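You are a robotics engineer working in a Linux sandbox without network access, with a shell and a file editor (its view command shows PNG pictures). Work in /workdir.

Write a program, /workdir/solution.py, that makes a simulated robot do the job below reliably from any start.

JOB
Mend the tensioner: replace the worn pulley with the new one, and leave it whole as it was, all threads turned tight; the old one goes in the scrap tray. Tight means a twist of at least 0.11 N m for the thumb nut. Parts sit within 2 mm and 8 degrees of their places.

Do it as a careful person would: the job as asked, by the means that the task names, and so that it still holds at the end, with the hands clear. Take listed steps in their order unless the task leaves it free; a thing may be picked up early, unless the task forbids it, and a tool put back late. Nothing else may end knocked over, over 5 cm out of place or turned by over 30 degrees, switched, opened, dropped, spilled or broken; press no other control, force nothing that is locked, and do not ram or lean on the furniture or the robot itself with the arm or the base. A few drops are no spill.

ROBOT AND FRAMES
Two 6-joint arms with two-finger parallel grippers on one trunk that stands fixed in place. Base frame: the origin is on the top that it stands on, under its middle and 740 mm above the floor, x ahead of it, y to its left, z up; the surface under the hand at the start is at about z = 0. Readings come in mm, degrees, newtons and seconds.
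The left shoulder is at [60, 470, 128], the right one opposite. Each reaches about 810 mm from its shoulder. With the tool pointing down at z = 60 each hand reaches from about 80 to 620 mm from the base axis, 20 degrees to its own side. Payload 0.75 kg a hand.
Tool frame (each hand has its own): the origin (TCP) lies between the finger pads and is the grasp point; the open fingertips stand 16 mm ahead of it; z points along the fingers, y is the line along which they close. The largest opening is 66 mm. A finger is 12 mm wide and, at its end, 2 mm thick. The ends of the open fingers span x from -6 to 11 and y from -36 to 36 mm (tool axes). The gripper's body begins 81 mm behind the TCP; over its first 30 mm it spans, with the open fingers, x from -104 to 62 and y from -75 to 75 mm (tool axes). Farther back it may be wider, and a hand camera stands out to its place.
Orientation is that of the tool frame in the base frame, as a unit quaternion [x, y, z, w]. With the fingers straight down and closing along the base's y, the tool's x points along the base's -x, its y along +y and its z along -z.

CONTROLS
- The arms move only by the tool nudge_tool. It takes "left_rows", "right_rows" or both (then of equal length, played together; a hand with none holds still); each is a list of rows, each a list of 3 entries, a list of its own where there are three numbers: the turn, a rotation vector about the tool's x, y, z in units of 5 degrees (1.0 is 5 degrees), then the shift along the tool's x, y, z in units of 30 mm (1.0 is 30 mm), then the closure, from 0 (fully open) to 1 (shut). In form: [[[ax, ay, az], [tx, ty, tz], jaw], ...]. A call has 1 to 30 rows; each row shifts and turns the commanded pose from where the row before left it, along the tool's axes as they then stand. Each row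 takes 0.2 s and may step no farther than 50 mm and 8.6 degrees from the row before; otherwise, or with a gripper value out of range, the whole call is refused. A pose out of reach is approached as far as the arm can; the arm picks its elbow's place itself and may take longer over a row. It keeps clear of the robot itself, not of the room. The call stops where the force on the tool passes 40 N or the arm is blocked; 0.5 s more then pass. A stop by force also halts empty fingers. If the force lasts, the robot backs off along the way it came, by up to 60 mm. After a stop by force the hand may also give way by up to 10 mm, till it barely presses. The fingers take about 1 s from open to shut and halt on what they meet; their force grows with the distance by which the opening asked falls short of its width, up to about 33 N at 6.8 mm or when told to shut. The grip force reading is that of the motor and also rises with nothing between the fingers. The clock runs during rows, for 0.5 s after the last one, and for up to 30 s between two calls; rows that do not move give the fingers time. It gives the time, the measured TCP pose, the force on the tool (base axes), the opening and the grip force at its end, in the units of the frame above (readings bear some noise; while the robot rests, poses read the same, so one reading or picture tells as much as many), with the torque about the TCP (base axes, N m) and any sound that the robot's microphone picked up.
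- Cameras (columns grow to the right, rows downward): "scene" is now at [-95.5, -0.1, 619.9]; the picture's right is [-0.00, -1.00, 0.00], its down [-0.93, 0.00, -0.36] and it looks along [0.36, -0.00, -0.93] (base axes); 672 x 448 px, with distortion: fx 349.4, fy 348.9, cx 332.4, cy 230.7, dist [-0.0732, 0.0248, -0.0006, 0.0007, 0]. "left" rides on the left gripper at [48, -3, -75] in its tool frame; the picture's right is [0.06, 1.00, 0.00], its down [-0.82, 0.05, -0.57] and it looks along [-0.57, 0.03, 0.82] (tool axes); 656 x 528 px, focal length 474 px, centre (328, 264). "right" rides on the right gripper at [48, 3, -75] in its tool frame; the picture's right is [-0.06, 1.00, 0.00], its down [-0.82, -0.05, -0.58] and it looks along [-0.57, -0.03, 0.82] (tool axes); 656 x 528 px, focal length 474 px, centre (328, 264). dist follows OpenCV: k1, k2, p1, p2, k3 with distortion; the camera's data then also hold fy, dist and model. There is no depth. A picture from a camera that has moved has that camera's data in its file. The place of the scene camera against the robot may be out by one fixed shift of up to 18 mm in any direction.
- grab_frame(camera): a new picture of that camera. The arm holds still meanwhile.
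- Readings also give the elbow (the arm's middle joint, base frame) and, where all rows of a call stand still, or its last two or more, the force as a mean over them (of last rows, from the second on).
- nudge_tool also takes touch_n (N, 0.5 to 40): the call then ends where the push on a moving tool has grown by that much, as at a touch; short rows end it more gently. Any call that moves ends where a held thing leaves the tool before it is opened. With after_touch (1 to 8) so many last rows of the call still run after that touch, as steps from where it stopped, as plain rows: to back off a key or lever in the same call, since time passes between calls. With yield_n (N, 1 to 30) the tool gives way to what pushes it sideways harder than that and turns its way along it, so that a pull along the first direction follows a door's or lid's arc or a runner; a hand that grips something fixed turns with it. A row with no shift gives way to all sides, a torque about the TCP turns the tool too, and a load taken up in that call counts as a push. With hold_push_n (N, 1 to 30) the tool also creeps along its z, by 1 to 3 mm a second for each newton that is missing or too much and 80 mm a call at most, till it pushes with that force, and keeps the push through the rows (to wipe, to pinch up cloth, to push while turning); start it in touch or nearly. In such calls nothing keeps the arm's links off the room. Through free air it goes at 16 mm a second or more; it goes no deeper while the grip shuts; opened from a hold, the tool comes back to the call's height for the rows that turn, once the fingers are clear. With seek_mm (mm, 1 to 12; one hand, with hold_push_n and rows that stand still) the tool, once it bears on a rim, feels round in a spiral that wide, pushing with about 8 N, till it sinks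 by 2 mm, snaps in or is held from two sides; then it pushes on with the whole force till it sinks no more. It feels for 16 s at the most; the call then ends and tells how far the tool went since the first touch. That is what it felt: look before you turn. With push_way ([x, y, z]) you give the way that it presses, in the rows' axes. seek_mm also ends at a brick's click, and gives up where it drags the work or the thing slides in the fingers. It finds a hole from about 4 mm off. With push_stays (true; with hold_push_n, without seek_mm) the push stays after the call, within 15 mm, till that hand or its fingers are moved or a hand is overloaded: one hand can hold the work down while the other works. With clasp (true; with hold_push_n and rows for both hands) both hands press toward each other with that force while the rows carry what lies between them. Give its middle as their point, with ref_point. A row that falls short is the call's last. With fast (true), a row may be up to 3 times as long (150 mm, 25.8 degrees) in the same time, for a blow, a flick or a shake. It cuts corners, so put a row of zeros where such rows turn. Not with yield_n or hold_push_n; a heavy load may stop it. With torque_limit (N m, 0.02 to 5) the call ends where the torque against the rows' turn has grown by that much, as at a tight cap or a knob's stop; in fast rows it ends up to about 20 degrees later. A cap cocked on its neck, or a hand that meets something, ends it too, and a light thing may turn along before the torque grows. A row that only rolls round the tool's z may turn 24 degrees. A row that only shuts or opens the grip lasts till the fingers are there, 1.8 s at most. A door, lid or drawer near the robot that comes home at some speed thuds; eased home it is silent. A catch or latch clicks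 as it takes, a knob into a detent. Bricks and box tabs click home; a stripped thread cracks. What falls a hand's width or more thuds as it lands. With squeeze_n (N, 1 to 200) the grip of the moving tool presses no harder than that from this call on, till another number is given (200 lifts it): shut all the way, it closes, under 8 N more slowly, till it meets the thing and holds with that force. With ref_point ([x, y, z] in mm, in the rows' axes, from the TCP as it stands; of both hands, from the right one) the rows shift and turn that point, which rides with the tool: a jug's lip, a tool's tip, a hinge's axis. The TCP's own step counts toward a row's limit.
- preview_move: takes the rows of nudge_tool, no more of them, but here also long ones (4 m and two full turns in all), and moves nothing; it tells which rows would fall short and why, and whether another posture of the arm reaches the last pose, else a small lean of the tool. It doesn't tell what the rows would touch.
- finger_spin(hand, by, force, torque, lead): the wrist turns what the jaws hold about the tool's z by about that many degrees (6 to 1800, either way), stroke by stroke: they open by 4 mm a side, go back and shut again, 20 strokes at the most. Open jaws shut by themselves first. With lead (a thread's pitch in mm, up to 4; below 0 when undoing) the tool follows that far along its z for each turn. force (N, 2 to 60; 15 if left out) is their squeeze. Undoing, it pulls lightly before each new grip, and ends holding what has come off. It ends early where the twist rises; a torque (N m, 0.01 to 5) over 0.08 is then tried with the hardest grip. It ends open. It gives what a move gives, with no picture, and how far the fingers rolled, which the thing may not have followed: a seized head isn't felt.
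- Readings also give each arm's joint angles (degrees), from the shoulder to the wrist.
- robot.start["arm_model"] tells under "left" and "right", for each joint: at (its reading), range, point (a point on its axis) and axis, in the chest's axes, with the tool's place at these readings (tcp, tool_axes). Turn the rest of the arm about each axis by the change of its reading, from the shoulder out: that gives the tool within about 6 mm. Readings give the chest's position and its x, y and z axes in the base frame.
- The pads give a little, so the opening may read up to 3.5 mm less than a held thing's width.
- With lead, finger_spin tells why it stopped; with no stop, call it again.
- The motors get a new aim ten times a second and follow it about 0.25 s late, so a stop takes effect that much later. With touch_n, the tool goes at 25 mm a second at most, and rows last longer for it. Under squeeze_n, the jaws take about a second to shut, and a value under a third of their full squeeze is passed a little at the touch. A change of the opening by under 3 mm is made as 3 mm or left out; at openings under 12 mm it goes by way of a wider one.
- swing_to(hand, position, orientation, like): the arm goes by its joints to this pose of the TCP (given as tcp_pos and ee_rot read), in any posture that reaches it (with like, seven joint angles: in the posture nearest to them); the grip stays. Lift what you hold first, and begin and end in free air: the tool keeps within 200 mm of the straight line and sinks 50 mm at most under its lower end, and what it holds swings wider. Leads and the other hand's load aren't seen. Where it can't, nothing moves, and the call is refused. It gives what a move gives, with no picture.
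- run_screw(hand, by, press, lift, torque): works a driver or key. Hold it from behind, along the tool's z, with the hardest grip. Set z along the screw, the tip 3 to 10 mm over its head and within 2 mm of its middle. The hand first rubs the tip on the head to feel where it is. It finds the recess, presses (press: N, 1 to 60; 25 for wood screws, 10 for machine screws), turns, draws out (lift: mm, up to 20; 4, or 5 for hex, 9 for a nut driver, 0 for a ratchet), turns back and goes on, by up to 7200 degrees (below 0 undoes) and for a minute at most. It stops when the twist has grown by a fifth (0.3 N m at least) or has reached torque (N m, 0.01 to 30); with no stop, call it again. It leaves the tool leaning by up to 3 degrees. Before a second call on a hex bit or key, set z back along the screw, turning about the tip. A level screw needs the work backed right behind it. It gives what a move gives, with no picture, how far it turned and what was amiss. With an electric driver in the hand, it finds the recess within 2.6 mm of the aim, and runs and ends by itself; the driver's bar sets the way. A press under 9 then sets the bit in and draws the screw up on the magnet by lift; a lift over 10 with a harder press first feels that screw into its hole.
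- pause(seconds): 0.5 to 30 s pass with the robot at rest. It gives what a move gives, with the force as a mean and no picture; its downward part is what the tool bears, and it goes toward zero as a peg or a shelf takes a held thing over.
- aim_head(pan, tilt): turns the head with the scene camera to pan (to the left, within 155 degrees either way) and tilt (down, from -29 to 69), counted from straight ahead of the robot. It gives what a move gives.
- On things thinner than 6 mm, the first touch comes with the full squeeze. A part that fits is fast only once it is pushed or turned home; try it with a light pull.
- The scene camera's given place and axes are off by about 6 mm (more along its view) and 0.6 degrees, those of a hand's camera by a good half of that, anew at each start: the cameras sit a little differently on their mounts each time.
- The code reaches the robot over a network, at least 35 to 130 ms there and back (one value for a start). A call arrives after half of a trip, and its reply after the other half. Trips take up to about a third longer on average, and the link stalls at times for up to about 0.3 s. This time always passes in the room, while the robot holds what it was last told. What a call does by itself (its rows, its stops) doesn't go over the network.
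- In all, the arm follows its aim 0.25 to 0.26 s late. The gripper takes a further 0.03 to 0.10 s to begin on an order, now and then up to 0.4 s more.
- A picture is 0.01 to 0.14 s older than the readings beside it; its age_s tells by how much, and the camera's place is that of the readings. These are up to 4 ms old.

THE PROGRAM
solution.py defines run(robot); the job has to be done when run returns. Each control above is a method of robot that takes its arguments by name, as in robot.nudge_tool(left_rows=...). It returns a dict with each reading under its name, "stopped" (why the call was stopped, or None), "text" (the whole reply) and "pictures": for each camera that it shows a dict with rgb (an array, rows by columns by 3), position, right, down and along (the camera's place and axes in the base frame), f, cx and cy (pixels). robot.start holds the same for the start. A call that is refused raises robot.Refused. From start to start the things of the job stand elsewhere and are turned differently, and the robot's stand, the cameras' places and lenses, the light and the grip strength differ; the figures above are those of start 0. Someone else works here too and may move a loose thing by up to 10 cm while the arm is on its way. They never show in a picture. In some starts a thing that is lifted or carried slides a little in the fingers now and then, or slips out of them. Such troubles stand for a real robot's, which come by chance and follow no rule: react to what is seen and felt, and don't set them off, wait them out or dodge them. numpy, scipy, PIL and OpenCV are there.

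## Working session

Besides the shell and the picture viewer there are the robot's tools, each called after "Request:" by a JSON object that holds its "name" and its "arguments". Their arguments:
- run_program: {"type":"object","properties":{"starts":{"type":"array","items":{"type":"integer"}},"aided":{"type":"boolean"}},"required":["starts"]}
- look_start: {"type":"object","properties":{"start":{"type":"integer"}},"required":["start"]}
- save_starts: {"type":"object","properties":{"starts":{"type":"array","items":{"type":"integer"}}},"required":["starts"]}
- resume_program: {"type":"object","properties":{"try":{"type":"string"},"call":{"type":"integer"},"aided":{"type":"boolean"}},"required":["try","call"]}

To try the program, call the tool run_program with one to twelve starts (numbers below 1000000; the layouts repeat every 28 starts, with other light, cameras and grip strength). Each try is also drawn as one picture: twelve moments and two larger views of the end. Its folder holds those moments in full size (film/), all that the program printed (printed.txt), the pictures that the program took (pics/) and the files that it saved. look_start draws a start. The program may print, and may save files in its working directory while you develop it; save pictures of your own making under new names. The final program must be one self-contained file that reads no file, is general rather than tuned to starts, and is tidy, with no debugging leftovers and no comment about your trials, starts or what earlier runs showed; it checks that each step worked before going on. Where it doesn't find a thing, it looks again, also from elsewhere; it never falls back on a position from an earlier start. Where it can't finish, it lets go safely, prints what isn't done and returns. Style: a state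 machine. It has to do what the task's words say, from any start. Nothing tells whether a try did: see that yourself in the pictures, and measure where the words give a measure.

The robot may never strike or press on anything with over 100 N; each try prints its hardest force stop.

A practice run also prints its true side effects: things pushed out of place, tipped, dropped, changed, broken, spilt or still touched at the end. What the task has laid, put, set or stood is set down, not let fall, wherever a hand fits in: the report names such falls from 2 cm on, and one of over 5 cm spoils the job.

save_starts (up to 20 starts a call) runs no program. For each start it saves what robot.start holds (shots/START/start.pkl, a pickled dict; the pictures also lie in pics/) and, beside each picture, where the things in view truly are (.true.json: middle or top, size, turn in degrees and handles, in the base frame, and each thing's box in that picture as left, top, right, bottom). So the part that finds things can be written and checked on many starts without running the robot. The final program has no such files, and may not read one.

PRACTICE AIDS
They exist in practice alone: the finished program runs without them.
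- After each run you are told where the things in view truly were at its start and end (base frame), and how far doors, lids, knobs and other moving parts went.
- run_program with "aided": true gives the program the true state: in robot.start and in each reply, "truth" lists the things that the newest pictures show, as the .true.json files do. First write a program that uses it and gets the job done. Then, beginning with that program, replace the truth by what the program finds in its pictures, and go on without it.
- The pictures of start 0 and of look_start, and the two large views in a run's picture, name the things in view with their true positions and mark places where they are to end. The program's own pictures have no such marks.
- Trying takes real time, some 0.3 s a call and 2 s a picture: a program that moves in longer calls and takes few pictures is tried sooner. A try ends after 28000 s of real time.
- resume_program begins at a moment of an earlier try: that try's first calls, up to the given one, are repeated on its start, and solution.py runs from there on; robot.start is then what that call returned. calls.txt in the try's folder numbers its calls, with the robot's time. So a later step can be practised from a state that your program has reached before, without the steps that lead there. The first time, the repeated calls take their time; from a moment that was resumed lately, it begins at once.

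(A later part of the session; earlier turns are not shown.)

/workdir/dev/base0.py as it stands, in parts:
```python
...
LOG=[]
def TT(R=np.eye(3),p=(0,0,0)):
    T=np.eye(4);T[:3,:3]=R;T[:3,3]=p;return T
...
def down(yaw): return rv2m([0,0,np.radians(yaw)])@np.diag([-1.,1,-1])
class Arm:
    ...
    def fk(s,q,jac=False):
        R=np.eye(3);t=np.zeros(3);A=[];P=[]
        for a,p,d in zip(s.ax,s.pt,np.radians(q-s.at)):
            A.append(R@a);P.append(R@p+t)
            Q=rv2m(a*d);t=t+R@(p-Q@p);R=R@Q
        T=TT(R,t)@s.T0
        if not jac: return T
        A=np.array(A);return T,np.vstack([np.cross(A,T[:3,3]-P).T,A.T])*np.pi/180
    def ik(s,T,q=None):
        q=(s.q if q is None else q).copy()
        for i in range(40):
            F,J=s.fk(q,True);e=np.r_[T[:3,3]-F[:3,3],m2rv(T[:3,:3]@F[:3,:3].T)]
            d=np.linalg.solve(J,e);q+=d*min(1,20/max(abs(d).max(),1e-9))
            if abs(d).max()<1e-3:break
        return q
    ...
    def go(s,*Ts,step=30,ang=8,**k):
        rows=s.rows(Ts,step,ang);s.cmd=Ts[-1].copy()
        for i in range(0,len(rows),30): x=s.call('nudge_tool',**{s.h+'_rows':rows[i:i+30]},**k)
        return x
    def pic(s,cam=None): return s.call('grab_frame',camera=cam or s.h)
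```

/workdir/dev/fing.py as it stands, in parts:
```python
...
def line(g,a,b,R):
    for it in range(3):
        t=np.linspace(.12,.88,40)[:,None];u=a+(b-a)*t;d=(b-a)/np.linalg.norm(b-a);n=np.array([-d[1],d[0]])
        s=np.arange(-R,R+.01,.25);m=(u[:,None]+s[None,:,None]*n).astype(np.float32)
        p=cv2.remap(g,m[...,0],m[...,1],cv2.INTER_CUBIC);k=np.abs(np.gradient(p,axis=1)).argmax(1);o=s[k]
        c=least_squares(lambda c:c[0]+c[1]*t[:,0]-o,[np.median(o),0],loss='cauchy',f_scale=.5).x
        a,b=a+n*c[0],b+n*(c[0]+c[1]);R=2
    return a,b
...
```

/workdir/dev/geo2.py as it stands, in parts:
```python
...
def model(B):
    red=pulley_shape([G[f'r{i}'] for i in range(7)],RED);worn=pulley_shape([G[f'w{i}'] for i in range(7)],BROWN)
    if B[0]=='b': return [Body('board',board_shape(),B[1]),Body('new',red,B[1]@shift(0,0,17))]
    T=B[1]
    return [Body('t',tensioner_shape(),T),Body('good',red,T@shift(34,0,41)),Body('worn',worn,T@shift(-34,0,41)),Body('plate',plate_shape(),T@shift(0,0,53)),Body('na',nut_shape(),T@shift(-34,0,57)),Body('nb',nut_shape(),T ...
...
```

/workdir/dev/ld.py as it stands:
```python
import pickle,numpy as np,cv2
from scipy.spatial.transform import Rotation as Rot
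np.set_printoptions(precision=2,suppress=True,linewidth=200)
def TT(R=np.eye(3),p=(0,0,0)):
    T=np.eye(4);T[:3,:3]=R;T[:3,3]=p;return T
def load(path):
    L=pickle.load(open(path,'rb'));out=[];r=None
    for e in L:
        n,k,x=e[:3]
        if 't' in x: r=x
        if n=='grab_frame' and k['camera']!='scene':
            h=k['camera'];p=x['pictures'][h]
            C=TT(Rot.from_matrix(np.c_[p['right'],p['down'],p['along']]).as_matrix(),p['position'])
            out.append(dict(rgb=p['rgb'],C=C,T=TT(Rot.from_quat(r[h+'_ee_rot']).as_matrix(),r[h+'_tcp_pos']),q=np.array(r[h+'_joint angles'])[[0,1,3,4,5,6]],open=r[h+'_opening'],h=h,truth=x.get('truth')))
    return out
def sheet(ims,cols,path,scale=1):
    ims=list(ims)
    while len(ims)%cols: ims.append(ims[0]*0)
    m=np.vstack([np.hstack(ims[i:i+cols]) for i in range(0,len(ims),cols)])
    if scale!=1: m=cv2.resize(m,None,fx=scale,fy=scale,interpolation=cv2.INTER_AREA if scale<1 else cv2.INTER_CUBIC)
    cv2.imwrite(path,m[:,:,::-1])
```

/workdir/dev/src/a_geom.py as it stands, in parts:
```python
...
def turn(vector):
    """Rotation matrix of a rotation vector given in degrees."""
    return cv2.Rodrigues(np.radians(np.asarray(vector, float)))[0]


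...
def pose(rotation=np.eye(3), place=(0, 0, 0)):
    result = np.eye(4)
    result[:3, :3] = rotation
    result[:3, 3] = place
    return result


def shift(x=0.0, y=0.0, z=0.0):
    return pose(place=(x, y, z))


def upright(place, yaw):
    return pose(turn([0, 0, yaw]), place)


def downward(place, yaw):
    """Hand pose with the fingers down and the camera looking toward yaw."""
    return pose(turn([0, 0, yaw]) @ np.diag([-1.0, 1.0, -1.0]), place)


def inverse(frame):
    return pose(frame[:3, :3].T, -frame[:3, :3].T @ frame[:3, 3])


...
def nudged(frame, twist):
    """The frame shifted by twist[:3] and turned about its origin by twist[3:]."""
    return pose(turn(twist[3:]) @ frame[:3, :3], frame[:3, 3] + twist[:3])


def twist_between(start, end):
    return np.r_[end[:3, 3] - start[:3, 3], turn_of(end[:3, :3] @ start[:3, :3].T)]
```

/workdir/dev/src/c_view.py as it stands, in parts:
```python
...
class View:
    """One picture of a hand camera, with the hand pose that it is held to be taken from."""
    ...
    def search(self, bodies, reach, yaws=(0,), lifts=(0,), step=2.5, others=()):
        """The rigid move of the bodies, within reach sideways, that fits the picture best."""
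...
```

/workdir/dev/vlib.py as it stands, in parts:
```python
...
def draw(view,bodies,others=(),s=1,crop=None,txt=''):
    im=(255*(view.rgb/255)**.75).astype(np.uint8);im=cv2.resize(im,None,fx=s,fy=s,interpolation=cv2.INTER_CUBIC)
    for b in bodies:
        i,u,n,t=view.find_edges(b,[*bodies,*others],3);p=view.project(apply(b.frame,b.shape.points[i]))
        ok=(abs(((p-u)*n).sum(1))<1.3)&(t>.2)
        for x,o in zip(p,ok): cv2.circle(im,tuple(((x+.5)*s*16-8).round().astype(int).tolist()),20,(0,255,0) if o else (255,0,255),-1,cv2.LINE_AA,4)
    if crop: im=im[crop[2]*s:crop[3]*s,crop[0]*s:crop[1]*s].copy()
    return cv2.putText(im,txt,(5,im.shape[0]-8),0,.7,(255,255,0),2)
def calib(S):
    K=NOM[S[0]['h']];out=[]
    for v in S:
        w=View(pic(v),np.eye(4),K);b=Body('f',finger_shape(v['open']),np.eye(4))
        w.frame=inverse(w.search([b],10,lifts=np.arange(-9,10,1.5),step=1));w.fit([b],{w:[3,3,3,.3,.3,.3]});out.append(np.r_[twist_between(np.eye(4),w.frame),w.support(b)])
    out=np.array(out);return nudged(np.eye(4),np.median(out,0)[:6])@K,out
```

```bash
cd /workdir/dev; cat > kin.py <<'E'
from vlib import *
import pickle
from scipy.optimize import least_squares
G.update(pickle.load(open('G.pkl','rb')))
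from geo2 import model
def FK(h,q,jac=False):
    s=1 if h=='left' else -1
    ax=np.array([[0,0,-s],[0,1,0],[0,1,0],[0,0,-s],[0,1,0],[0,0,-s]],float);li=np.array([[60,470*s,128],[0,0,0],[59.5,0,300],[0,0,200],[0,0,100],[0,0,0]],float)
    T=np.eye(4);A=[];P=[]
    for a,l,x in zip(ax,li,q):
        T=T@pose(turn(a*x),l);A.append(T[:3,:3]@a);P.append(T[:3,3])
    T=T@shift(0,0,215.8)
    if jac: return T,np.vstack([np.radians(np.cross(A,T[:3,3]-np.array(P))).T,np.array(A).T])
    return T
def IK(h,T,q):
    for i in range(8):
        F,J=FK(h,q,True);q=q+np.linalg.solve(J,twist_between(F,T))
    return q
if __name__=='__main__':
  D=pickle.load(open('D2.pkl','rb'));last=None
  for f,v,B,H,K in D:
    if not any(k in f for k in ('start0','start10','start15','start25')):continue
    if (f,v['h'])!=last: print(f,v['h']);last=(f,v['h'])
    q=IK(v['h'],v['T']@shift(0,0,16),v['q']);print(B[0],q.round(0),IK(v['h'],H,q)-q,twist_between(v['T']@shift(0,0,16),H).round(1))
E
python3 kin.py
```

```text
../runs/006_start10/log.pkl left
t [ 72.  23.  72.  -0.  85. -38.] [-0.8  -0.31  0.49  2.4   0.3   1.76] [-3.3  2.3  0.1 -0.2  2.4  2.8]
t [ 74.  27.  72.  -0.  81. -37.] [-0.83 -0.28  0.47  2.38  0.33  1.81] [-2.6  2.5  0.1 -0.1  2.4  3. ]
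t [76. 27. 74. -0. 81. 10.] [-0.8  -0.23  0.42  2.5   0.32  1.79] [-3.3  2.2  0.  -0.1  2.5  3. ]
t [78. 27. 71. -0. 82. 56.] [-0.74 -0.41  0.74  2.49 -0.1   1.89] [-3.5  2.  -0.2 -0.3  2.5  3. ]
b [ 76.  -6. 122.  -0.  65.  16.] [-0.92 -0.56  0.58  2.39  0.21  1.48] [-4.4  2.7  0.3 -0.3  2.1  3.4]
b [ 75.  -3. 124.   0.  59.  15.] [-1.01 -0.44  0.54  2.39  0.24  1.42] [-3.4  2.9 -0.  -0.2  2.1  3.6]
../runs/006_start10/log.pkl right
t [73.  5. 98. -0. 77.  4.] [-1.74 -0.24  0.61  2.88  1.07 -2.9 ] [-1.5 -6.8 -1.1 -0.4  3.2  0.5]
t [73. 11. 98. -0. 71.  4.] [-1.83 -0.2   0.61  2.96  1.15 -2.92] [-0.5 -7.6 -1.2 -0.5  3.2  0.1]
t [75. 12. 96. -0. 73. 51.] [-1.65 -0.33  0.85  2.82  0.79 -2.76] [-0.7 -7.3 -1.6 -0.4  3.   0.3]
t [76. 15. 91. -0. 75. 96.] [-1.55 -0.38  0.9   2.66  0.73 -2.57] [-0.3 -7.3 -1.4 -0.5  2.8  0.3]
../runs/006_start15/log.pkl left
t [ 73.  17.  82.  -0.  82. -63.] [ 0.95  0.74 -1.22 -3.82  1.42 -1.95] [ 6.9  1.5  1.2  2.  -3.3 -3.4]
t [ 76.  20.  84.  -0.  76. -61.] [ 0.94  0.74 -1.31 -3.75  1.57 -2.02] [ 6.4  1.   1.4  1.9 -3.3 -3.8]
t [ 77.  19.  87.  -0.  76. -15.] [ 0.89  0.73 -1.26 -3.64  1.59 -2.11] [ 6.5  1.1  1.3  1.9 -3.1 -3.9]
t [79. 19. 87. -0. 76. 32.] [ 0.91  0.66 -1.2  -3.57  1.46 -1.95] [ 6.3  0.5  1.5  1.6 -3.1 -3.8]
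b [ 74. -15. 131.  -0.  65.  14.] [ 0.52  0.63 -0.69 -3.53  0.78 -2.73] [ 9.8  1.6  0.9  1.6 -2.8 -4.8]
b [ 74. -12. 134.  -0.  58.  14.] [ 0.6   0.64 -0.79 -3.49  1.01 -2.76] [ 8.5  1.5  1.1  1.7 -2.6 -5.1]
../runs/006_start15/log.pkl right
t [81. 12. 89. -0. 79. 38.] [-0.35 -0.36  0.13  0.51  0.46 -1.27] [ 0.2 -2.5  1.9 -0.1  0.5  0.8]
t [79. 17. 89. -0. 74. 36.] [-0.28 -0.38  0.14  0.45  0.49 -1.16] [-0.  -2.4  2.2 -0.2  0.5  0.8]
t [81. 19. 85. -0. 77. 82.] [-0.27 -0.36  0.12  0.52  0.44 -1.23] [-0.1 -2.1  2.2 -0.1  0.5  0.8]
t [ 80.  23.  79.  -0.  79. 127.] [-0.24 -0.31  0.12  0.41  0.31 -1.1 ] [ 0.2 -1.7  1.9 -0.   0.4  0.8]
../runs/006_start25/log.pkl left
t [83. 29. 64. -0. 88. 33.] [-2.   -1.33  1.36  4.89  0.11  1.42] [-2.   5.5  5.  -0.5  4.8  3.7]
t [82. 34. 63. -0. 84. 32.] [-2.03 -1.46  1.61  4.95 -0.09  1.38] [-1.4  5.4  5.4 -0.7  4.8  4. ]
t [83. 37. 56. -0. 88. 78.] [-1.96 -1.4   1.53  4.86 -0.07  1.4 ] [-1.1  4.9  5.5 -0.6  4.8  3.6]
t [ 83.  42.  46.  -0.  93. 123.] [-1.84 -1.69  2.09  4.53 -0.5   1.61] [-0.4  4.7  5.7 -0.7  4.4  3.4]
b [ 91.  -1. 117.  -0.  66.  31.] [-2.36 -1.28  0.86  4.91  0.48  0.58] [-4.   5.4  3.8  0.1  4.4  5.1]
b [ 90.   2. 119.  -0.  60.  31.] [-2.31 -1.25  0.87  4.98  0.47  0.56] [-3.3  5.3  3.7  0.1  4.3  5.3]
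../runs/006_start25/log.pkl right
t [ 71.   0. 105.  -0.  76. -58.] [ 0.14  0.6  -0.72 -1.88  0.68 -0.95] [ 6.1 -0.7  0.1 -1.1 -1.5  1.6]
t [ 74.   5. 106.  -0.  69. -56.] [ 0.19  0.47 -0.69 -1.87  0.73 -0.93] [ 5.5 -0.6  0.5 -1.  -1.5  1.8]
t [ 76.   4. 108.  -0.  70.  -9.] [ 0.15  0.38 -0.62 -1.8   0.76 -0.99] [ 5.4 -0.8  0.8 -0.9 -1.5  1.8]
t [ 79.   4. 108.  -0.  70.  39.] [ 0.1   0.22 -0.42 -1.64  0.55 -1.11] [ 5.2 -0.7  0.8 -0.6 -1.4  1.8]
../runs/004_start0/log.pkl left
t [ 70.   7. 106.  -1.  69. -49.] [ 2.72  0.8  -0.76 -5.96 -0.73  1.  ] [ 5.6 -6.3 -0.4  1.  -5.4 -4.1]
t [ 68.   2. 105.  -1.  76. -52.] [ 2.74  0.67 -0.52 -5.91 -1.01  1.11] [ 6.9 -5.5 -0.4  1.1 -5.6 -3.4]
t [ 71.   4. 108.  -1.  68. -18.] [ 2.76  0.76 -0.71 -6.   -0.82  1.16] [ 5.5 -6.5 -0.   0.8 -5.6 -3.9]
t [ 71.  -0. 108.  -1.  75. -19.] [ 2.85  0.75 -0.62 -6.01 -0.92  1.23] [ 6.8 -6.  -0.2  1.  -5.7 -3.5]
t [ 73.   4. 108.  -1.  68.  13.] [ 2.85  0.65 -0.55 -6.06 -0.96  1.29] [ 4.9 -6.5 -0.1  0.6 -5.6 -3.9]
t [ 74.  -0. 108.  -1.  75.  14.] [ 2.78  0.75 -0.59 -5.87 -0.96  1.12] [ 6.6 -6.4 -0.3  0.6 -5.7 -3.5]
t [ 75.   5. 108.  -1.  69.  45.] [ 2.75  0.74 -0.62 -5.86 -0.97  1.12] [ 4.8 -7.  -0.4  0.4 -5.5 -3.9]
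t [ 77.   2. 105.  -1.  75.  47.] [ 2.8   0.74 -0.6  -5.93 -1.06  1.13] [ 5.9 -7.2 -0.4  0.2 -5.8 -3.5]
t [ 76.   6. 106.  -1.  69.  76.] [ 2.86  0.74 -0.62 -6.07 -1.07  1.14] [ 4.4 -7.6 -0.5  0.3 -5.7 -4. ]
t [ 79.   5. 102.  -1.  76.  79.] [ 2.75  0.86 -0.76 -5.9  -0.95  1.02] [ 5.1 -7.8 -0.5  0.1 -5.7 -3.5]
t [ 75.   8. 102.  -1.  70. 105.] [ 2.83  0.76 -0.69 -6.07 -1.06  1.14] [ 4.1 -7.8 -0.4  0.3 -5.8 -3.9]
t [ 78.   8.  97.  -1.  77. 108.] [ 2.79  0.91 -0.82 -5.99 -0.97  1.14] [ 4.4 -8.1 -0.7  0.1 -5.9 -3.2]
t [ 75.  10. 100.  -1.  70. 135.] [ 2.82  0.8  -0.77 -6.05 -0.97  1.16] [ 3.8 -7.9 -0.3  0.4 -5.7 -3.8]
t [ 77.  10.  92.  -1.  78. 137.] [ 2.8   1.   -0.97 -6.12 -0.84  1.26] [ 4.2 -8.3 -0.7  0.4 -6.  -2.9]
t [ 74.  12.  89.  -1.  79. 164.] [ 2.71  1.03 -1.13 -6.   -0.68  1.06] [ 4.4 -8.2 -0.3  0.7 -5.9 -2.9]
t [ 62. -14. 134.  12.  44. -36.] [ 3.05  0.56 -0.31 -6.33 -1.29  1.56] [ 1.8 -3.  -2.2  1.5 -5.  -4.5]
t [ 53. -22. 146.  37.  34. -64.] [ 3.31  0.49 -0.17 -6.43 -1.88  1.79] [-2.7 -0.3 -5.6  2.4 -4.6 -4.5]
b [ 62. -24. 147.  -1.  57. -58.] [ 3.46  0.56 -0.33 -6.1  -1.02  2.08] [ 9.8 -2.5  0.7  1.5 -4.9 -4.7]
b [ 56. -31. 144.  -1.  68. -64.] [ 3.56  0.59 -0.28 -5.97 -1.06  2.1 ] [11.8 -0.3  0.8  2.2 -5.1 -3.9]
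b [ 67. -26. 148.  -1.  57.   7.] [ 3.61  0.59 -0.23 -6.05 -1.3   2.19] [ 9.6 -3.9  0.4  0.8 -5.1 -4.8]
b [ 68. -35. 147.  -1.  70.   8.] [ 3.68  0.69 -0.4  -5.8  -1.07  2.13] [12.3 -3.1  1.3  1.  -5.4 -3.8]
b [ 70. -23. 147.  -1.  57.  70.] [ 3.78  0.74 -0.46 -6.17 -1.07  2.48] [ 8.7 -5.   0.6  0.7 -5.1 -4.8]
b [ 77. -28. 143.  -1.  67.  77.] [ 3.58  0.95 -0.51 -5.95 -1.24  2.03] [10.4 -6.4  0.5  0.1 -5.5 -4.1]
b [ 70. -20. 144.  -1.  56. 130.] [ 3.52  0.82 -0.57 -6.15 -1.11  2.16] [ 8.5 -5.9  0.7  0.7 -5.1 -4.9]
b [ 74. -20. 137.  -1.  64. 134.] [ 3.39  0.95 -0.6  -6.1  -1.17  1.97] [ 9.4 -6.6  0.3  0.4 -5.5 -4.3]
```

```bash
cd /workdir/dev; cat > kin2.py <<'E'
from kin import *
D=pickle.load(open('D2.pkl','rb'));S={}
for f,v,B,H,K in D: S.setdefault((f,v['h']),[]).append((B[0],IK(v['h'],v['T']@shift(0,0,16),v['q']),H))
X=[]
for (f,h),L in S.items():
    def res(x):
        o=[]
        for k,q,H in L:
            P=shift(*x[6:9])@FK(h,q+x[:6])@nudged(np.eye(4),np.r_[x[9:14],0]);e=twist_between(P,H)
            if k=='b': e[[0,1,5]]+=x[14:17]
            o.append(e)
        return np.array(o)
    s=least_squares(lambda x:np.r_[(res(x)/[.25,.25,.25,.12,.12,.12]).ravel(),x/[2,2,2,4,4,4,15,15,15,2,1,1,.3,.3,.4,.4,.4]],np.zeros(17));X.append(s.x)
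    print(f[8:19],h[0],s.x[:14].round(1),res(s.x).std(0))
print(np.mean(X,0),np.std(X,0))
V=load('../runs/005_start3/log.pkl');K=calib(V[:3])[0];bs=model(('t',upright([184,30,0],-69)));E=None;o=[]
for v in V:
    H=v['T']@shift(0,0,16);w=View(pic(v),H,K,v['open'])
    if E is None:
        w.frame=inverse(w.search(bs,40,(-6,0,6),(-12,0,12),4))@H
        w.frame=inverse(w.search(bs,5,(-3,0,3),(-6,0,6),1.5))@w.frame
    else: w.frame=E@H
    sp=w.fit(bs,{w:[10,10,10,4,4,4]},spans=(12,8,5,3,2.5));E=w.frame@inverse(H)
    o.append(np.r_[twist_between(H,w.frame),twist_between(v['C']@inverse(NOM['left']),w.frame)[:3]])
o=np.array(o);print(o[::2]-o.mean(0),o.std(0),sp)
E
python3 kin2.py
```

```text
006_start10 l [-0.4 -0.   0.3  2.3  0.   2.2  2.4  1.8  1.2  0.6 -0.3 -0.   0.1  0.1] [0.23 0.09 0.14 0.07 0.06 0.03]
006_start10 r [-1.7  0.5  0.2  2.7  0.9 -2.8 -1.6 -2.4  2.5  0.3 -0.2 -0.  -0.2 -0. ] [0.1  0.08 0.13 0.04 0.04 0.04]
006_start15 l [ 1.4 -0.1  0.  -3.7  0.8 -1.5  4.2 -3.2  0.5  0.5 -0.4 -0.   0.1  0.1] [0.12 0.05 0.12 0.08 0.03 0.05]
006_start15 r [ 0.4 -0.1  0.4  0.4 -0.1 -0.5  4.9 -1.4  3.6  0.5  0.2 -0.  -0.1  0.1] [0.08 0.02 0.13 0.01 0.03 0.03]
006_start2/ l [-0.   0.1  0.6  0.2 -1.8  0.1 -4.   0.   1.3  0.7  0.   0.   0.1  0.1] [0.19 0.1  0.08 0.04 0.07 0.05]
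006_start2/ r [-1.1 -0.4  0.1  3.1  2.6 -1.7  6.  -1.2 -1.4  0.5  0.2 -0.  -0.2  0. ] [0.09 0.04 0.08 0.03 0.06 0.03]
006_start22 l [-0.4 -0.1  0.2  0.3 -0.8 -0.7 -3.5 -1.7  1.3  0.7  0.3 -0.1  0.2  0.1] [0.1  0.14 0.05 0.03 0.04 0.06]
006_start22 r [-0.4  1.1 -0.5 -2.8  3.1 -0.5 -3.5  4.5  1.4  0.4 -0.4 -0.  -0.1  0.2] [0.07 0.14 0.12 0.04 0.06 0.02]
006_start25 l [-1.3 -0.4 -0.2  4.7  0.7  2.1  5.2  4.4 -0.2  0.6 -0.3 -0.   0.2  0.1] [0.11 0.11 0.1  0.06 0.05 0.04]
006_start25 r [ 1.2 -0.6  0.7 -1.8  0.2  0.1  7.4  4.1  0.5  0.7  0.  -0.  -0.1  0.1] [0.1  0.07 0.21 0.03 0.03 0.01]
006_start33 l [-0.4 -0.3 -0.2  0.9  0.8 -1.6  1.6  1.1 -1.6  0.6  0.1 -0.   0.2  0.1] [0.17 0.1  0.17 0.06 0.07 0.03]
006_start33 r [-1.3 -0.1 -1.1  5.2 -1.3  0.3 -6.3 -6.1 -3.6  0.4  0.4  0.  -0.1  0. ] [0.09 0.04 0.08 0.02 0.07 0.02]
006_start6/ l [-1.1 -0.5  0.1  3.7  0.1 -1.1  1.5  2.4  0.8  0.8 -0.   0.   0.3 -0. ] [0.1  0.06 0.15 0.09 0.05 0.03]
006_start6/ r [-1.2 -0.3  0.5  3.3  1.  -2.4  3.1 -2.8  0.3  0.5  0.   0.  -0.2  0.1] [0.04 0.02 0.1  0.06 0.02 0.09]
006_start7/ l [ 0.6  0.3  0.2 -2.7  1.3 -1.9  4.2 -3.5  1.4  0.7  0.3  0.   0.1  0.1] [0.04 0.07 0.17 0.08 0.04 0.05]
006_start7/ r [ 0.2 -0.4  0.3 -0.6  0.6 -0.4  2.   0.6 -0.8  0.5  0.1  0.  -0.2  0.1] [0.04 0.03 0.05 0.07 0.02 0.04]
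004_start0/ l [ 2.1  0.4 -0.1 -6.  -1.2  0.4 -3.8 -3.4  0.2  0.5 -0.   0.   0.  -0. ] [0.15 0.12 0.17 0.07 0.07 0.05]
[-0.22 -0.05  0.09  0.54  0.42 -0.58  1.18 -0.4   0.44  0.56  0.01 -0.01  0.01  0.07 -0.01 -0.02 -0.  ] [1.04 0.41 0.43 3.07 1.25 1.36 4.02 3.03 1.6  0.13 0.24 0.03 0.16 0.06 0.05 0.16 0.25]
[[ 0.2   0.04 -0.04 -0.01  0.09  0.04 -0.12  0.04 -0.17]
 [ 0.11  0.07 -0.04 -0.   -0.02  0.06 -0.07 -0.06 -0.03]
 [ 0.07  0.03  0.21  0.02  0.02 -0.03 -0.1   0.06  0.05]
 [ 0.34  0.01  0.08  0.08 -0.06 -0.04  0.34  0.05  0.2 ]
 [ 0.22  0.19  0.03 -0.06 -0.07 -0.09  0.24  0.19  0.27]
 [ 0.17  0.02  0.09 -0.11 -0.04 -0.12  0.26  0.28  0.17]
 [ 0.05  0.1   0.09 -0.01 -0.09  0.    0.07  0.08  0.1 ]
 [-0.3  -0.02  0.12 -0.05  0.03 -0.02 -0.08  0.05  0.  ]
 [-0.13  0.04  0.06 -0.07  0.    0.01 -0.05 -0.11 -0.14]
 [-0.42  0.01 -0.47  0.    0.11  0.11 -0.09 -0.   -0.32]
 [-0.09 -0.    0.03  0.01 -0.03  0.04 -0.34 -0.12 -0.08]
 [-0.01  0.01  0.03 -0.04  0.01  0.08 -0.01 -0.15 -0.16]
 [-0.01  0.29 -0.03  0.07 -0.06 -0.03  0.16  0.05  0.15]
 [ 0.22  0.24  0.13  0.01 -0.05 -0.03  0.21  0.2   0.26]
 [-0.15 -0.33 -0.06 -0.05  0.1   0.08 -0.22 -0.27 -0.16]
 [-0.16 -0.08 -0.29  0.02  0.01  0.04 -0.21 -0.31 -0.16]
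 [-0.22 -0.48 -0.22 -0.04  0.03  0.12 -0.35 -0.06 -0.17]] [0.18 0.17 0.17 0.05 0.05 0.06 0.18 0.16 0.16] {<vlib.View object at 0x7f7e040684d0>: array([0.07, 0.07, 0.08, 0.06, 0.07, 0.05])}
```

```bash
cd /workdir
cat > dev/e4.py <<'E'
def run(robot):
    a=Arm(robot,'left');a.cmd[:3,:3]=down(0);rng=np.random.default_rng(0)
    G=TT(down(-80),[150,20,150]);a.go(TT(down(0),[220,100,200]),G)
    q0=a.ik(G);band=np.array([.2,1.1,.35,.25,.3,.25])
    def rep(tag):
        T,J=a.fk(a.q,True);J=J*180/np.pi;tau=J[:3].T@np.array(a.r['left_force'])/1000+J[3:].T@np.array(a.r['left_moment'])
        OUT.append((tag,a.ik(a.cmd)-q0,a.q-q0,a.qr-q0,tau,a.T[:3,3]-G[:3,3]))
    OUT=[]
    q=q0+band*np.array([0,-1,0,0,0,0]);a.go(a.fk(q));G2=a.cmd.copy()
    for i in range(12): a.go(*[G2]*5);rep('still')
    for n in (1,8):
      for i in range(25):
        Ts=[]
        for k in range(n):
            X=G2.copy();X[:3,3]+=rng.normal(0,.03,3);Ts.append(X)
        a.go(*Ts,*[X]*4);rep(f'tiny{n}')
    for i in range(12): a.jaw=.2*(i%2);a.go(*[a.cmd]*5);rep('jaw')
    for d in (1,-1):
      for i in range(30):
        q=q+d*np.array([.3,-.3,-.3,.3,.3,.3]);a.go(*[a.fk(q)]*5);rep('ramp')
    pickle.dump(OUT,open('out.pkl','wb'))
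E
cat dev/base0.py dev/e4.py > solution.py
```

```text
(no output)
```

Request:
{"name": "run_program", "arguments": {"starts": [4]}}

```text
start 4: the program ran to its end; ended at 260 s after 136 calls; force stops 0; side effects: none; picture: runs/007_start4/film.png
truly, at the start (base frame, mm): tensioner arm middle [141.0, 35.0, 33.0], turned -106.0 degrees; pulley middle [115.0, 208.0, 21.0], turned -95.0 degrees; pulley middle [132.0, 2.0, 45.0], turned -106.0 degrees; cage side plate middle [141.0, 35.0, 55.0], turned -106.0 degrees; thumb nut middle [151.0, 67.0, 64.0], turned -106.0 degrees; thumb nut middle [132.0, 2.0, 64.0], turned -106.0 degrees; worn pulley middle [151.0, 67.0, 45.0], turned -106.0 degrees; scrap tray top [92.0, -147.0, 4.0], turned -92.0 degrees; tensioner leaflet middle [366.0, -27.0, 133.0], turned -82.0 degrees; spare part board middle [115.0, 208.0, 12.0], turned -95.0 degrees; scrap tray middle [92.0, -147.0, 13.0], turned -92.0 degrees
truly, at the end (base frame, mm): tensioner arm middle [141.0, 35.0, 33.0], turned -106.0 degrees; pulley middle [115.0, 208.0, 21.0], turned -95.0 degrees; pulley middle [132.0, 2.0, 45.0], turned -106.0 degrees; cage side plate middle [141.0, 35.0, 55.0], turned -106.0 degrees; thumb nut middle [151.0, 67.0, 64.0], turned -106.0 degrees; thumb nut middle [132.0, 2.0, 64.0], turned -106.0 degrees; worn pulley middle [151.0, 67.0, 45.0], turned -106.0 degrees; scrap tray top [92.0, -147.0, 4.0], turned -92.0 degrees; tensioner leaflet middle [366.0, -27.0, 133.0], turned -82.0 degrees; scrap tray middle [92.0, -147.0, 13.0], turned -92.0 degrees; spare part board middle [115.0, 208.0, 12.0], turned -95.0 degrees
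```

```bash
cd /workdir; d=$(ls -d runs/* | tail -1); python3 - <<E
import numpy as np,pickle,cv2
O=pickle.load(open('$d/out.pkl','rb'))
C,Q,QR,TA,P=[np.array([o[i] for o in O]) for i in range(1,6)]
im=np.full((800,1500,3),255,np.uint8)
for j in range(6):
    x0=(j%3)*500;y0=(j//3)*400
    for k,(v,c) in enumerate((((QR-C)[:,j],(0,0,255)),(TA[:,j],(0,140,0)))):
        lo,hi=v.min(),v.max()
        for i in range(len(v)): cv2.circle(im,(x0+10+i*3,int(y0+k*200+190-(v[i]-lo)/(hi-lo)*165)),2,c,-1)
        cv2.putText(im,f'j{j} {["q-cmd","tau"][k]} {lo:.2f}..{hi:.2f}',(x0+10,y0+k*200+18),0,.6,(0,0,0))
    for i in (12,37,62,74,104): cv2.line(im,(x0+9+i*3,y0),(x0+9+i*3,y0+400),(200,200,200))
cv2.imwrite('/tmp/a.png',im)
E
```

```text
(no output)
```

View /tmp/a.png

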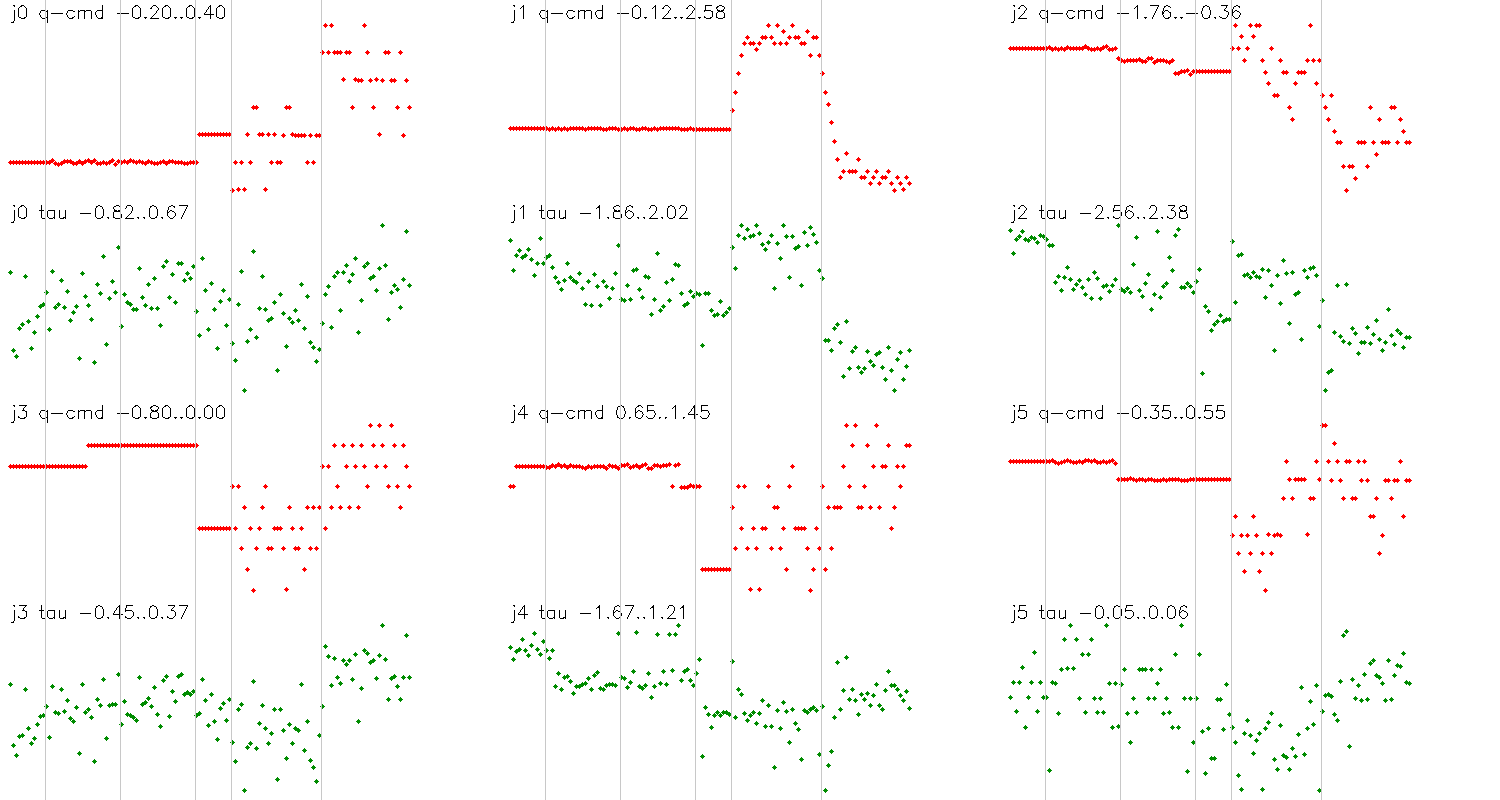

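```bash
cd /workdir; cat > dev/e5.py <<'E'
def run(robot):
    a=Arm(robot,'left');a.cmd[:3,:3]=down(0);rng=np.random.default_rng(0)
    G=TT(down(-100),[148,75,125]);a.go(TT(down(0),[220,100,200]),G)
    q=a.ik(G);q[1]-=1;a.go(a.fk(q));a.go(a.cmd);a.pic()
    for j,st in ((0,.025),(3,.05),(4,.05),(2,.04)):
        for d in (1,-1):
            for i in range(28):
                q[j]+=d*st;a.go(a.fk(q));a.pic()
    for i in range(8): a.jaw=[.2,0,.4,.5,.6,.3,.3,0][i];a.go(*[a.cmd]*3);a.pic()
    pickle.dump(LOG,open('log.pkl','wb'))
E
cat dev/base0.py dev/e5.py > solution.py
```

```text
(no output)
```

Request:
{"name": "run_program", "arguments": {"starts": [4], "aided": true}}

```text
start 4: the program ran to its end; ended at 235 s after 468 calls; force stops 0; side effects: none; picture: runs/008_start4/film.png
truly, at the start (base frame, mm): tensioner arm middle [141.0, 35.0, 33.0], turned -106.0 degrees; pulley middle [115.0, 208.0, 21.0], turned -95.0 degrees; pulley middle [132.0, 2.0, 45.0], turned -106.0 degrees; cage side plate middle [141.0, 35.0, 55.0], turned -106.0 degrees; thumb nut middle [151.0, 67.0, 64.0], turned -106.0 degrees; thumb nut middle [132.0, 2.0, 64.0], turned -106.0 degrees; worn pulley middle [151.0, 67.0, 45.0], turned -106.0 degrees; scrap tray top [92.0, -147.0, 4.0], turned -92.0 degrees; tensioner leaflet middle [366.0, -27.0, 133.0], turned -82.0 degrees; spare part board middle [115.0, 208.0, 12.0], turned -95.0 degrees; scrap tray middle [92.0, -147.0, 13.0], turned -92.0 degrees
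truly, at the end (base frame, mm): tensioner arm middle [141.0, 35.0, 33.0], turned -106.0 degrees; pulley middle [115.0, 208.0, 21.0], turned -95.0 degrees; pulley middle [132.0, 2.0, 45.0], turned -106.0 degrees; cage side plate middle [141.0, 35.0, 55.0], turned -106.0 degrees; thumb nut middle [151.0, 67.0, 64.0], turned -106.0 degrees; thumb nut middle [132.0, 2.0, 64.0], turned -106.0 degrees; worn pulley middle [151.0, 67.0, 45.0], turned -106.0 degrees; scrap tray top [92.0, -147.0, 4.0], turned -92.0 degrees; tensioner leaflet middle [366.0, -27.0, 133.0], turned -82.0 degrees; spare part board middle [115.0, 208.0, 12.0], turned -95.0 degrees; scrap tray middle [92.0, -147.0, 13.0], turned -92.0 degrees
```

```bash
cd /workdir/dev; cat > an5.py <<'E'
from kin import *
import glob
V=load(sorted(glob.glob('../runs/*/log.pkl'))[-1]);K=calib(V[:3])[0];bs=model(('t',upright([141,35,0],-106)));E=None;Q=[];QR=[]
for v in V:
    H=v['T']@shift(0,0,16);w=View(pic(v),H,K,v['open'])
    if E is None:
        w.frame=inverse(w.search(bs,40,(-6,0,6),(-12,0,12),4))@H
        w.frame=inverse(w.search(bs,5,(-3,0,3),(-6,0,6),1.5))@w.frame
    else: w.frame=E@H
    w.fit(bs,{w:[10,10,10,4,4,4]},spans=(12,8,5,3,2.5) if E is None else (4,2.5))
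    if E is None:E=w.frame@inverse(H);d=IK('left',w.frame,v['q'])-IK('left',H,v['q'])
    Q.append(IK('left',w.frame,v['q'])-d);QR.append(IK('left',H,v['q']))
Q=np.array(Q);QR=np.array(QR);q=np.zeros(6);C=[q.copy()]
for j,st in ((0,.025),(3,.05),(4,.05),(2,.04)):
    for d in (1,-1):
        for i in range(28): q[j]+=d*st;C.append(q.copy())
C=np.array(C+[q]*8)
im=np.full((900,1500,3),255,np.uint8)
for j in range(6):
    x0=(j%2)*750;y0=(j//2)*300
    S=[C[:,j],QR[:,j]-Q[0,j],Q[:,j]-Q[0,j]];lo,hi=np.min(S),np.max(S)
    for v,c in zip(S,((255,0,0),(0,190,0),(0,0,255))):
        for i in range(len(v)): cv2.circle(im,(x0+10+i*3,int(y0+290-(v[i]-lo)/(hi-lo)*265)),1,c,-1)
    cv2.putText(im,f'j{j} {lo:.2f}..{hi:.2f}',(x0+10,y0+18),0,.6,(0,0,0))
cv2.imwrite('/tmp/a.png',im)
E
python3 an5.py
```

```text
(no output)
```

View /tmp/a.png

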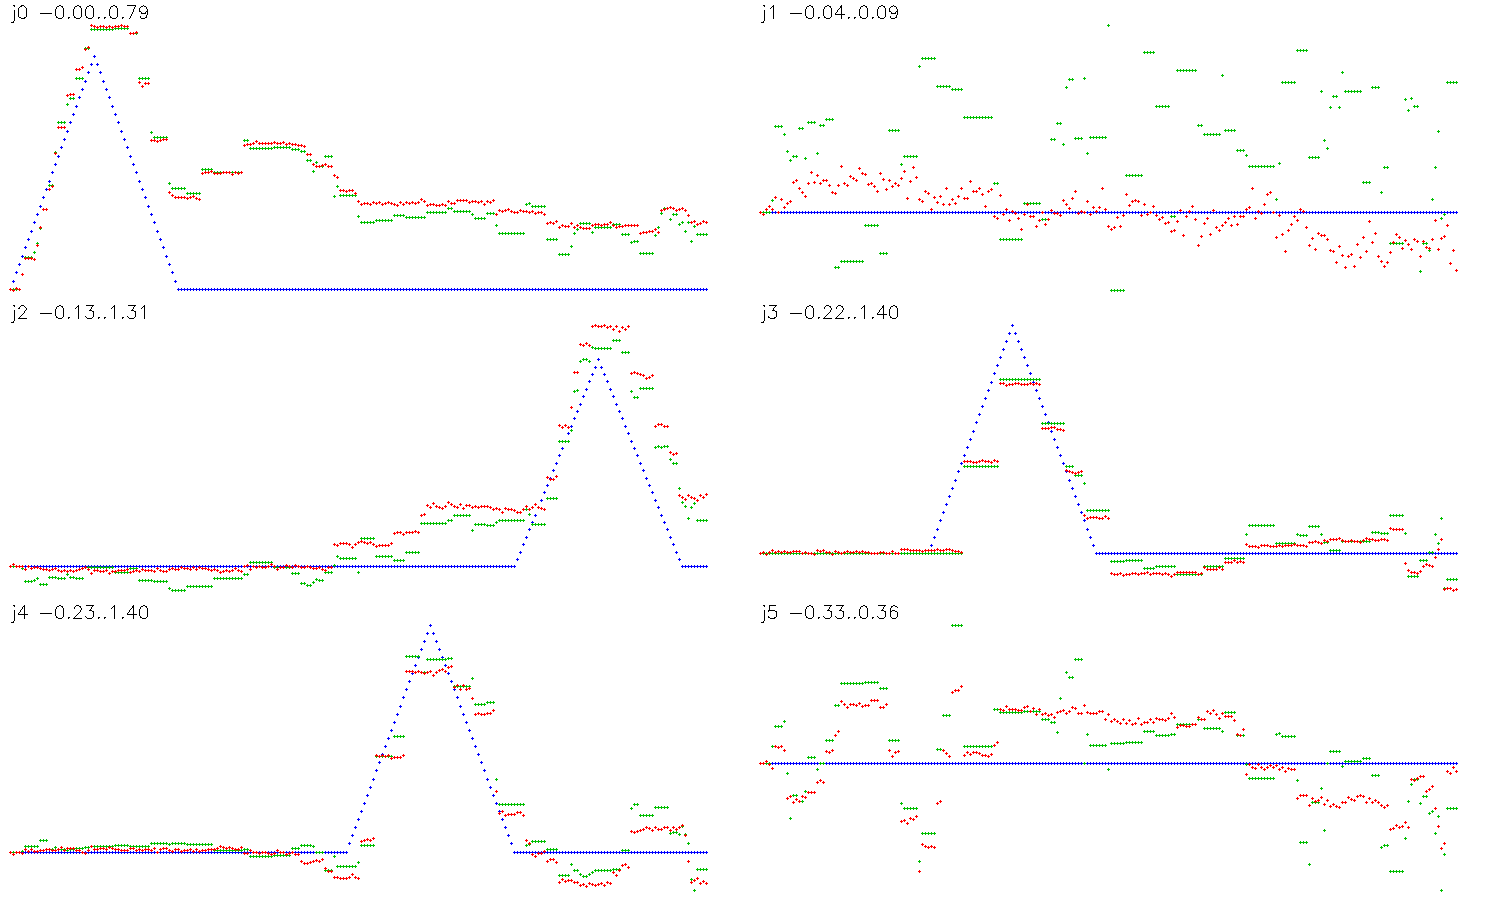

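```bash
cd /workdir/dev; cat > an6.py <<'E'
from kin import *
import glob
L=[e for e in pickle.load(open('../runs/005_start3/log.pkl','rb')) if e[0]=='nudge_tool']
E=np.array([twist_between(e[4],pose(Rotation.from_quat(e[2]['left_ee_rot']).as_matrix(),e[2]['left_tcp_pos'])) for e in L])
R=E[-60:][1::2].reshape(6,5,6);print(R.mean(1),R.std(1,ddof=1))
O=pickle.load(open('../runs/007_start4/out.pkl','rb'));q0=IK('left',downward([150,20,134],-80),np.array([78,10,90,0,80,0.]))
E=np.array([twist_between(FK('left',q0+o[1]),FK('left',q0+o[2])) for o in O]);print(E[84:104].T.round(1));print(E[114:].T.round(1))
E
python3 an6.py
```

```text
[[  2.76  -0.93   4.53  -0.11  -0.47  -0.03]
 [ -0.82   1.21 -14.09   2.53   0.39   0.04]
 [  1.94  -0.23   4.46   0.    -0.38   0.02]
 [ -0.16   3.14 -14.21   2.74   0.4    0.15]
 [  2.64   0.06   5.09   0.22  -0.36  -0.18]
 [ -0.09   0.75 -12.11   2.56   0.24  -0.19]] [[0.62 0.44 0.55 0.11 0.13 0.16]
 [0.6  0.67 0.85 0.28 0.14 0.19]
 [0.45 0.89 1.18 0.21 0.02 0.15]
 [0.3  0.43 0.24 0.05 0.13 0.09]
 [0.64 0.62 1.08 0.07 0.14 0.18]
 [0.35 0.56 1.05 0.31 0.1  0.15]]
[[  1.8   3.1   2.7   3.2   2.2   2.5   2.7   2.3   2.3   1.2   2.5   2.5   2.4   1.8   3.    2.1   2.2   2.1   2.2   1.4]
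 [ -1.   -1.   -1.4  -1.4  -1.8  -2.5  -1.8  -2.2  -2.7  -2.9  -3.1  -2.8  -3.1  -2.8  -3.1  -3.6  -3.1  -4.   -4.1  -3.3]
 [-15.8 -15.3 -15.5 -15.9 -13.3 -15.3 -14.4 -15.7 -14.9 -13.7 -14.8 -14.3 -15.  -14.  -14.8 -16.3 -14.3 -15.2 -14.6 -13.5]
 [  2.7   2.6   2.8   2.6   2.4   2.6   2.4   2.7   2.5   2.6   2.7   2.5   2.6   2.5   2.6   2.6   2.3   2.4   2.5   2.4]
 [  0.   -0.1  -0.2  -0.3  -0.1  -0.2  -0.3  -0.4  -0.5  -0.2  -0.3  -0.5  -0.4  -0.3  -0.5  -0.2  -0.5  -0.2  -0.6  -0.3]
 [ -0.3  -0.1  -0.1  -0.   -0.1  -0.1  -0.    0.1   0.2   0.1   0.1   0.2   0.2   0.2   0.2  -0.    0.1   0.2   0.2   0.1]]
[[-0.8 -0.8 -0.4 -1.2 -2.1 -1.5 -1.5 -0.8 -0.4 -0.1 -0.9 -1.3 -1.4 -1.3 -1.  -0.1 -0.8 -0.  -0.9  0.2]
 [-0.4 -0.1 -1.1 -0.8 -0.7 -0.8  0.1 -0.4 -0.2 -0.2 -0.7 -0.9 -0.9 -0.7 -0.2 -0.9 -0.8 -0.5 -1.2 -0.8]
 [ 6.9  6.7  4.2  6.4  6.7  6.6  5.7  6.3  6.6  6.6  7.   6.4  5.6  6.3  6.6  6.7  6.8  7.6  6.9  7.1]
 [ 0.   0.1  0.2 -0.1 -0.  -0.  -0.   0.   0.1 -0.2 -0.   0.   0.2 -0.2 -0.  -0.1  0.  -0.  -0.   0.1]
 [-0.1 -0.3 -0.4 -0.1 -0.2 -0.3  0.  -0.1 -0.2  0.1 -0.1 -0.1 -0.1 -0.1 -0.1 -0.3 -0.4 -0.1 -0.2 -0.3]
 [-0.1 -0.2  0.  -0.  -0.1 -0.2 -0.1 -0.1 -0.1 -0.2 -0.2 -0.1 -0.1 -0.1  0.1  0.1 -0.   0.   0.1  0.1]]
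```

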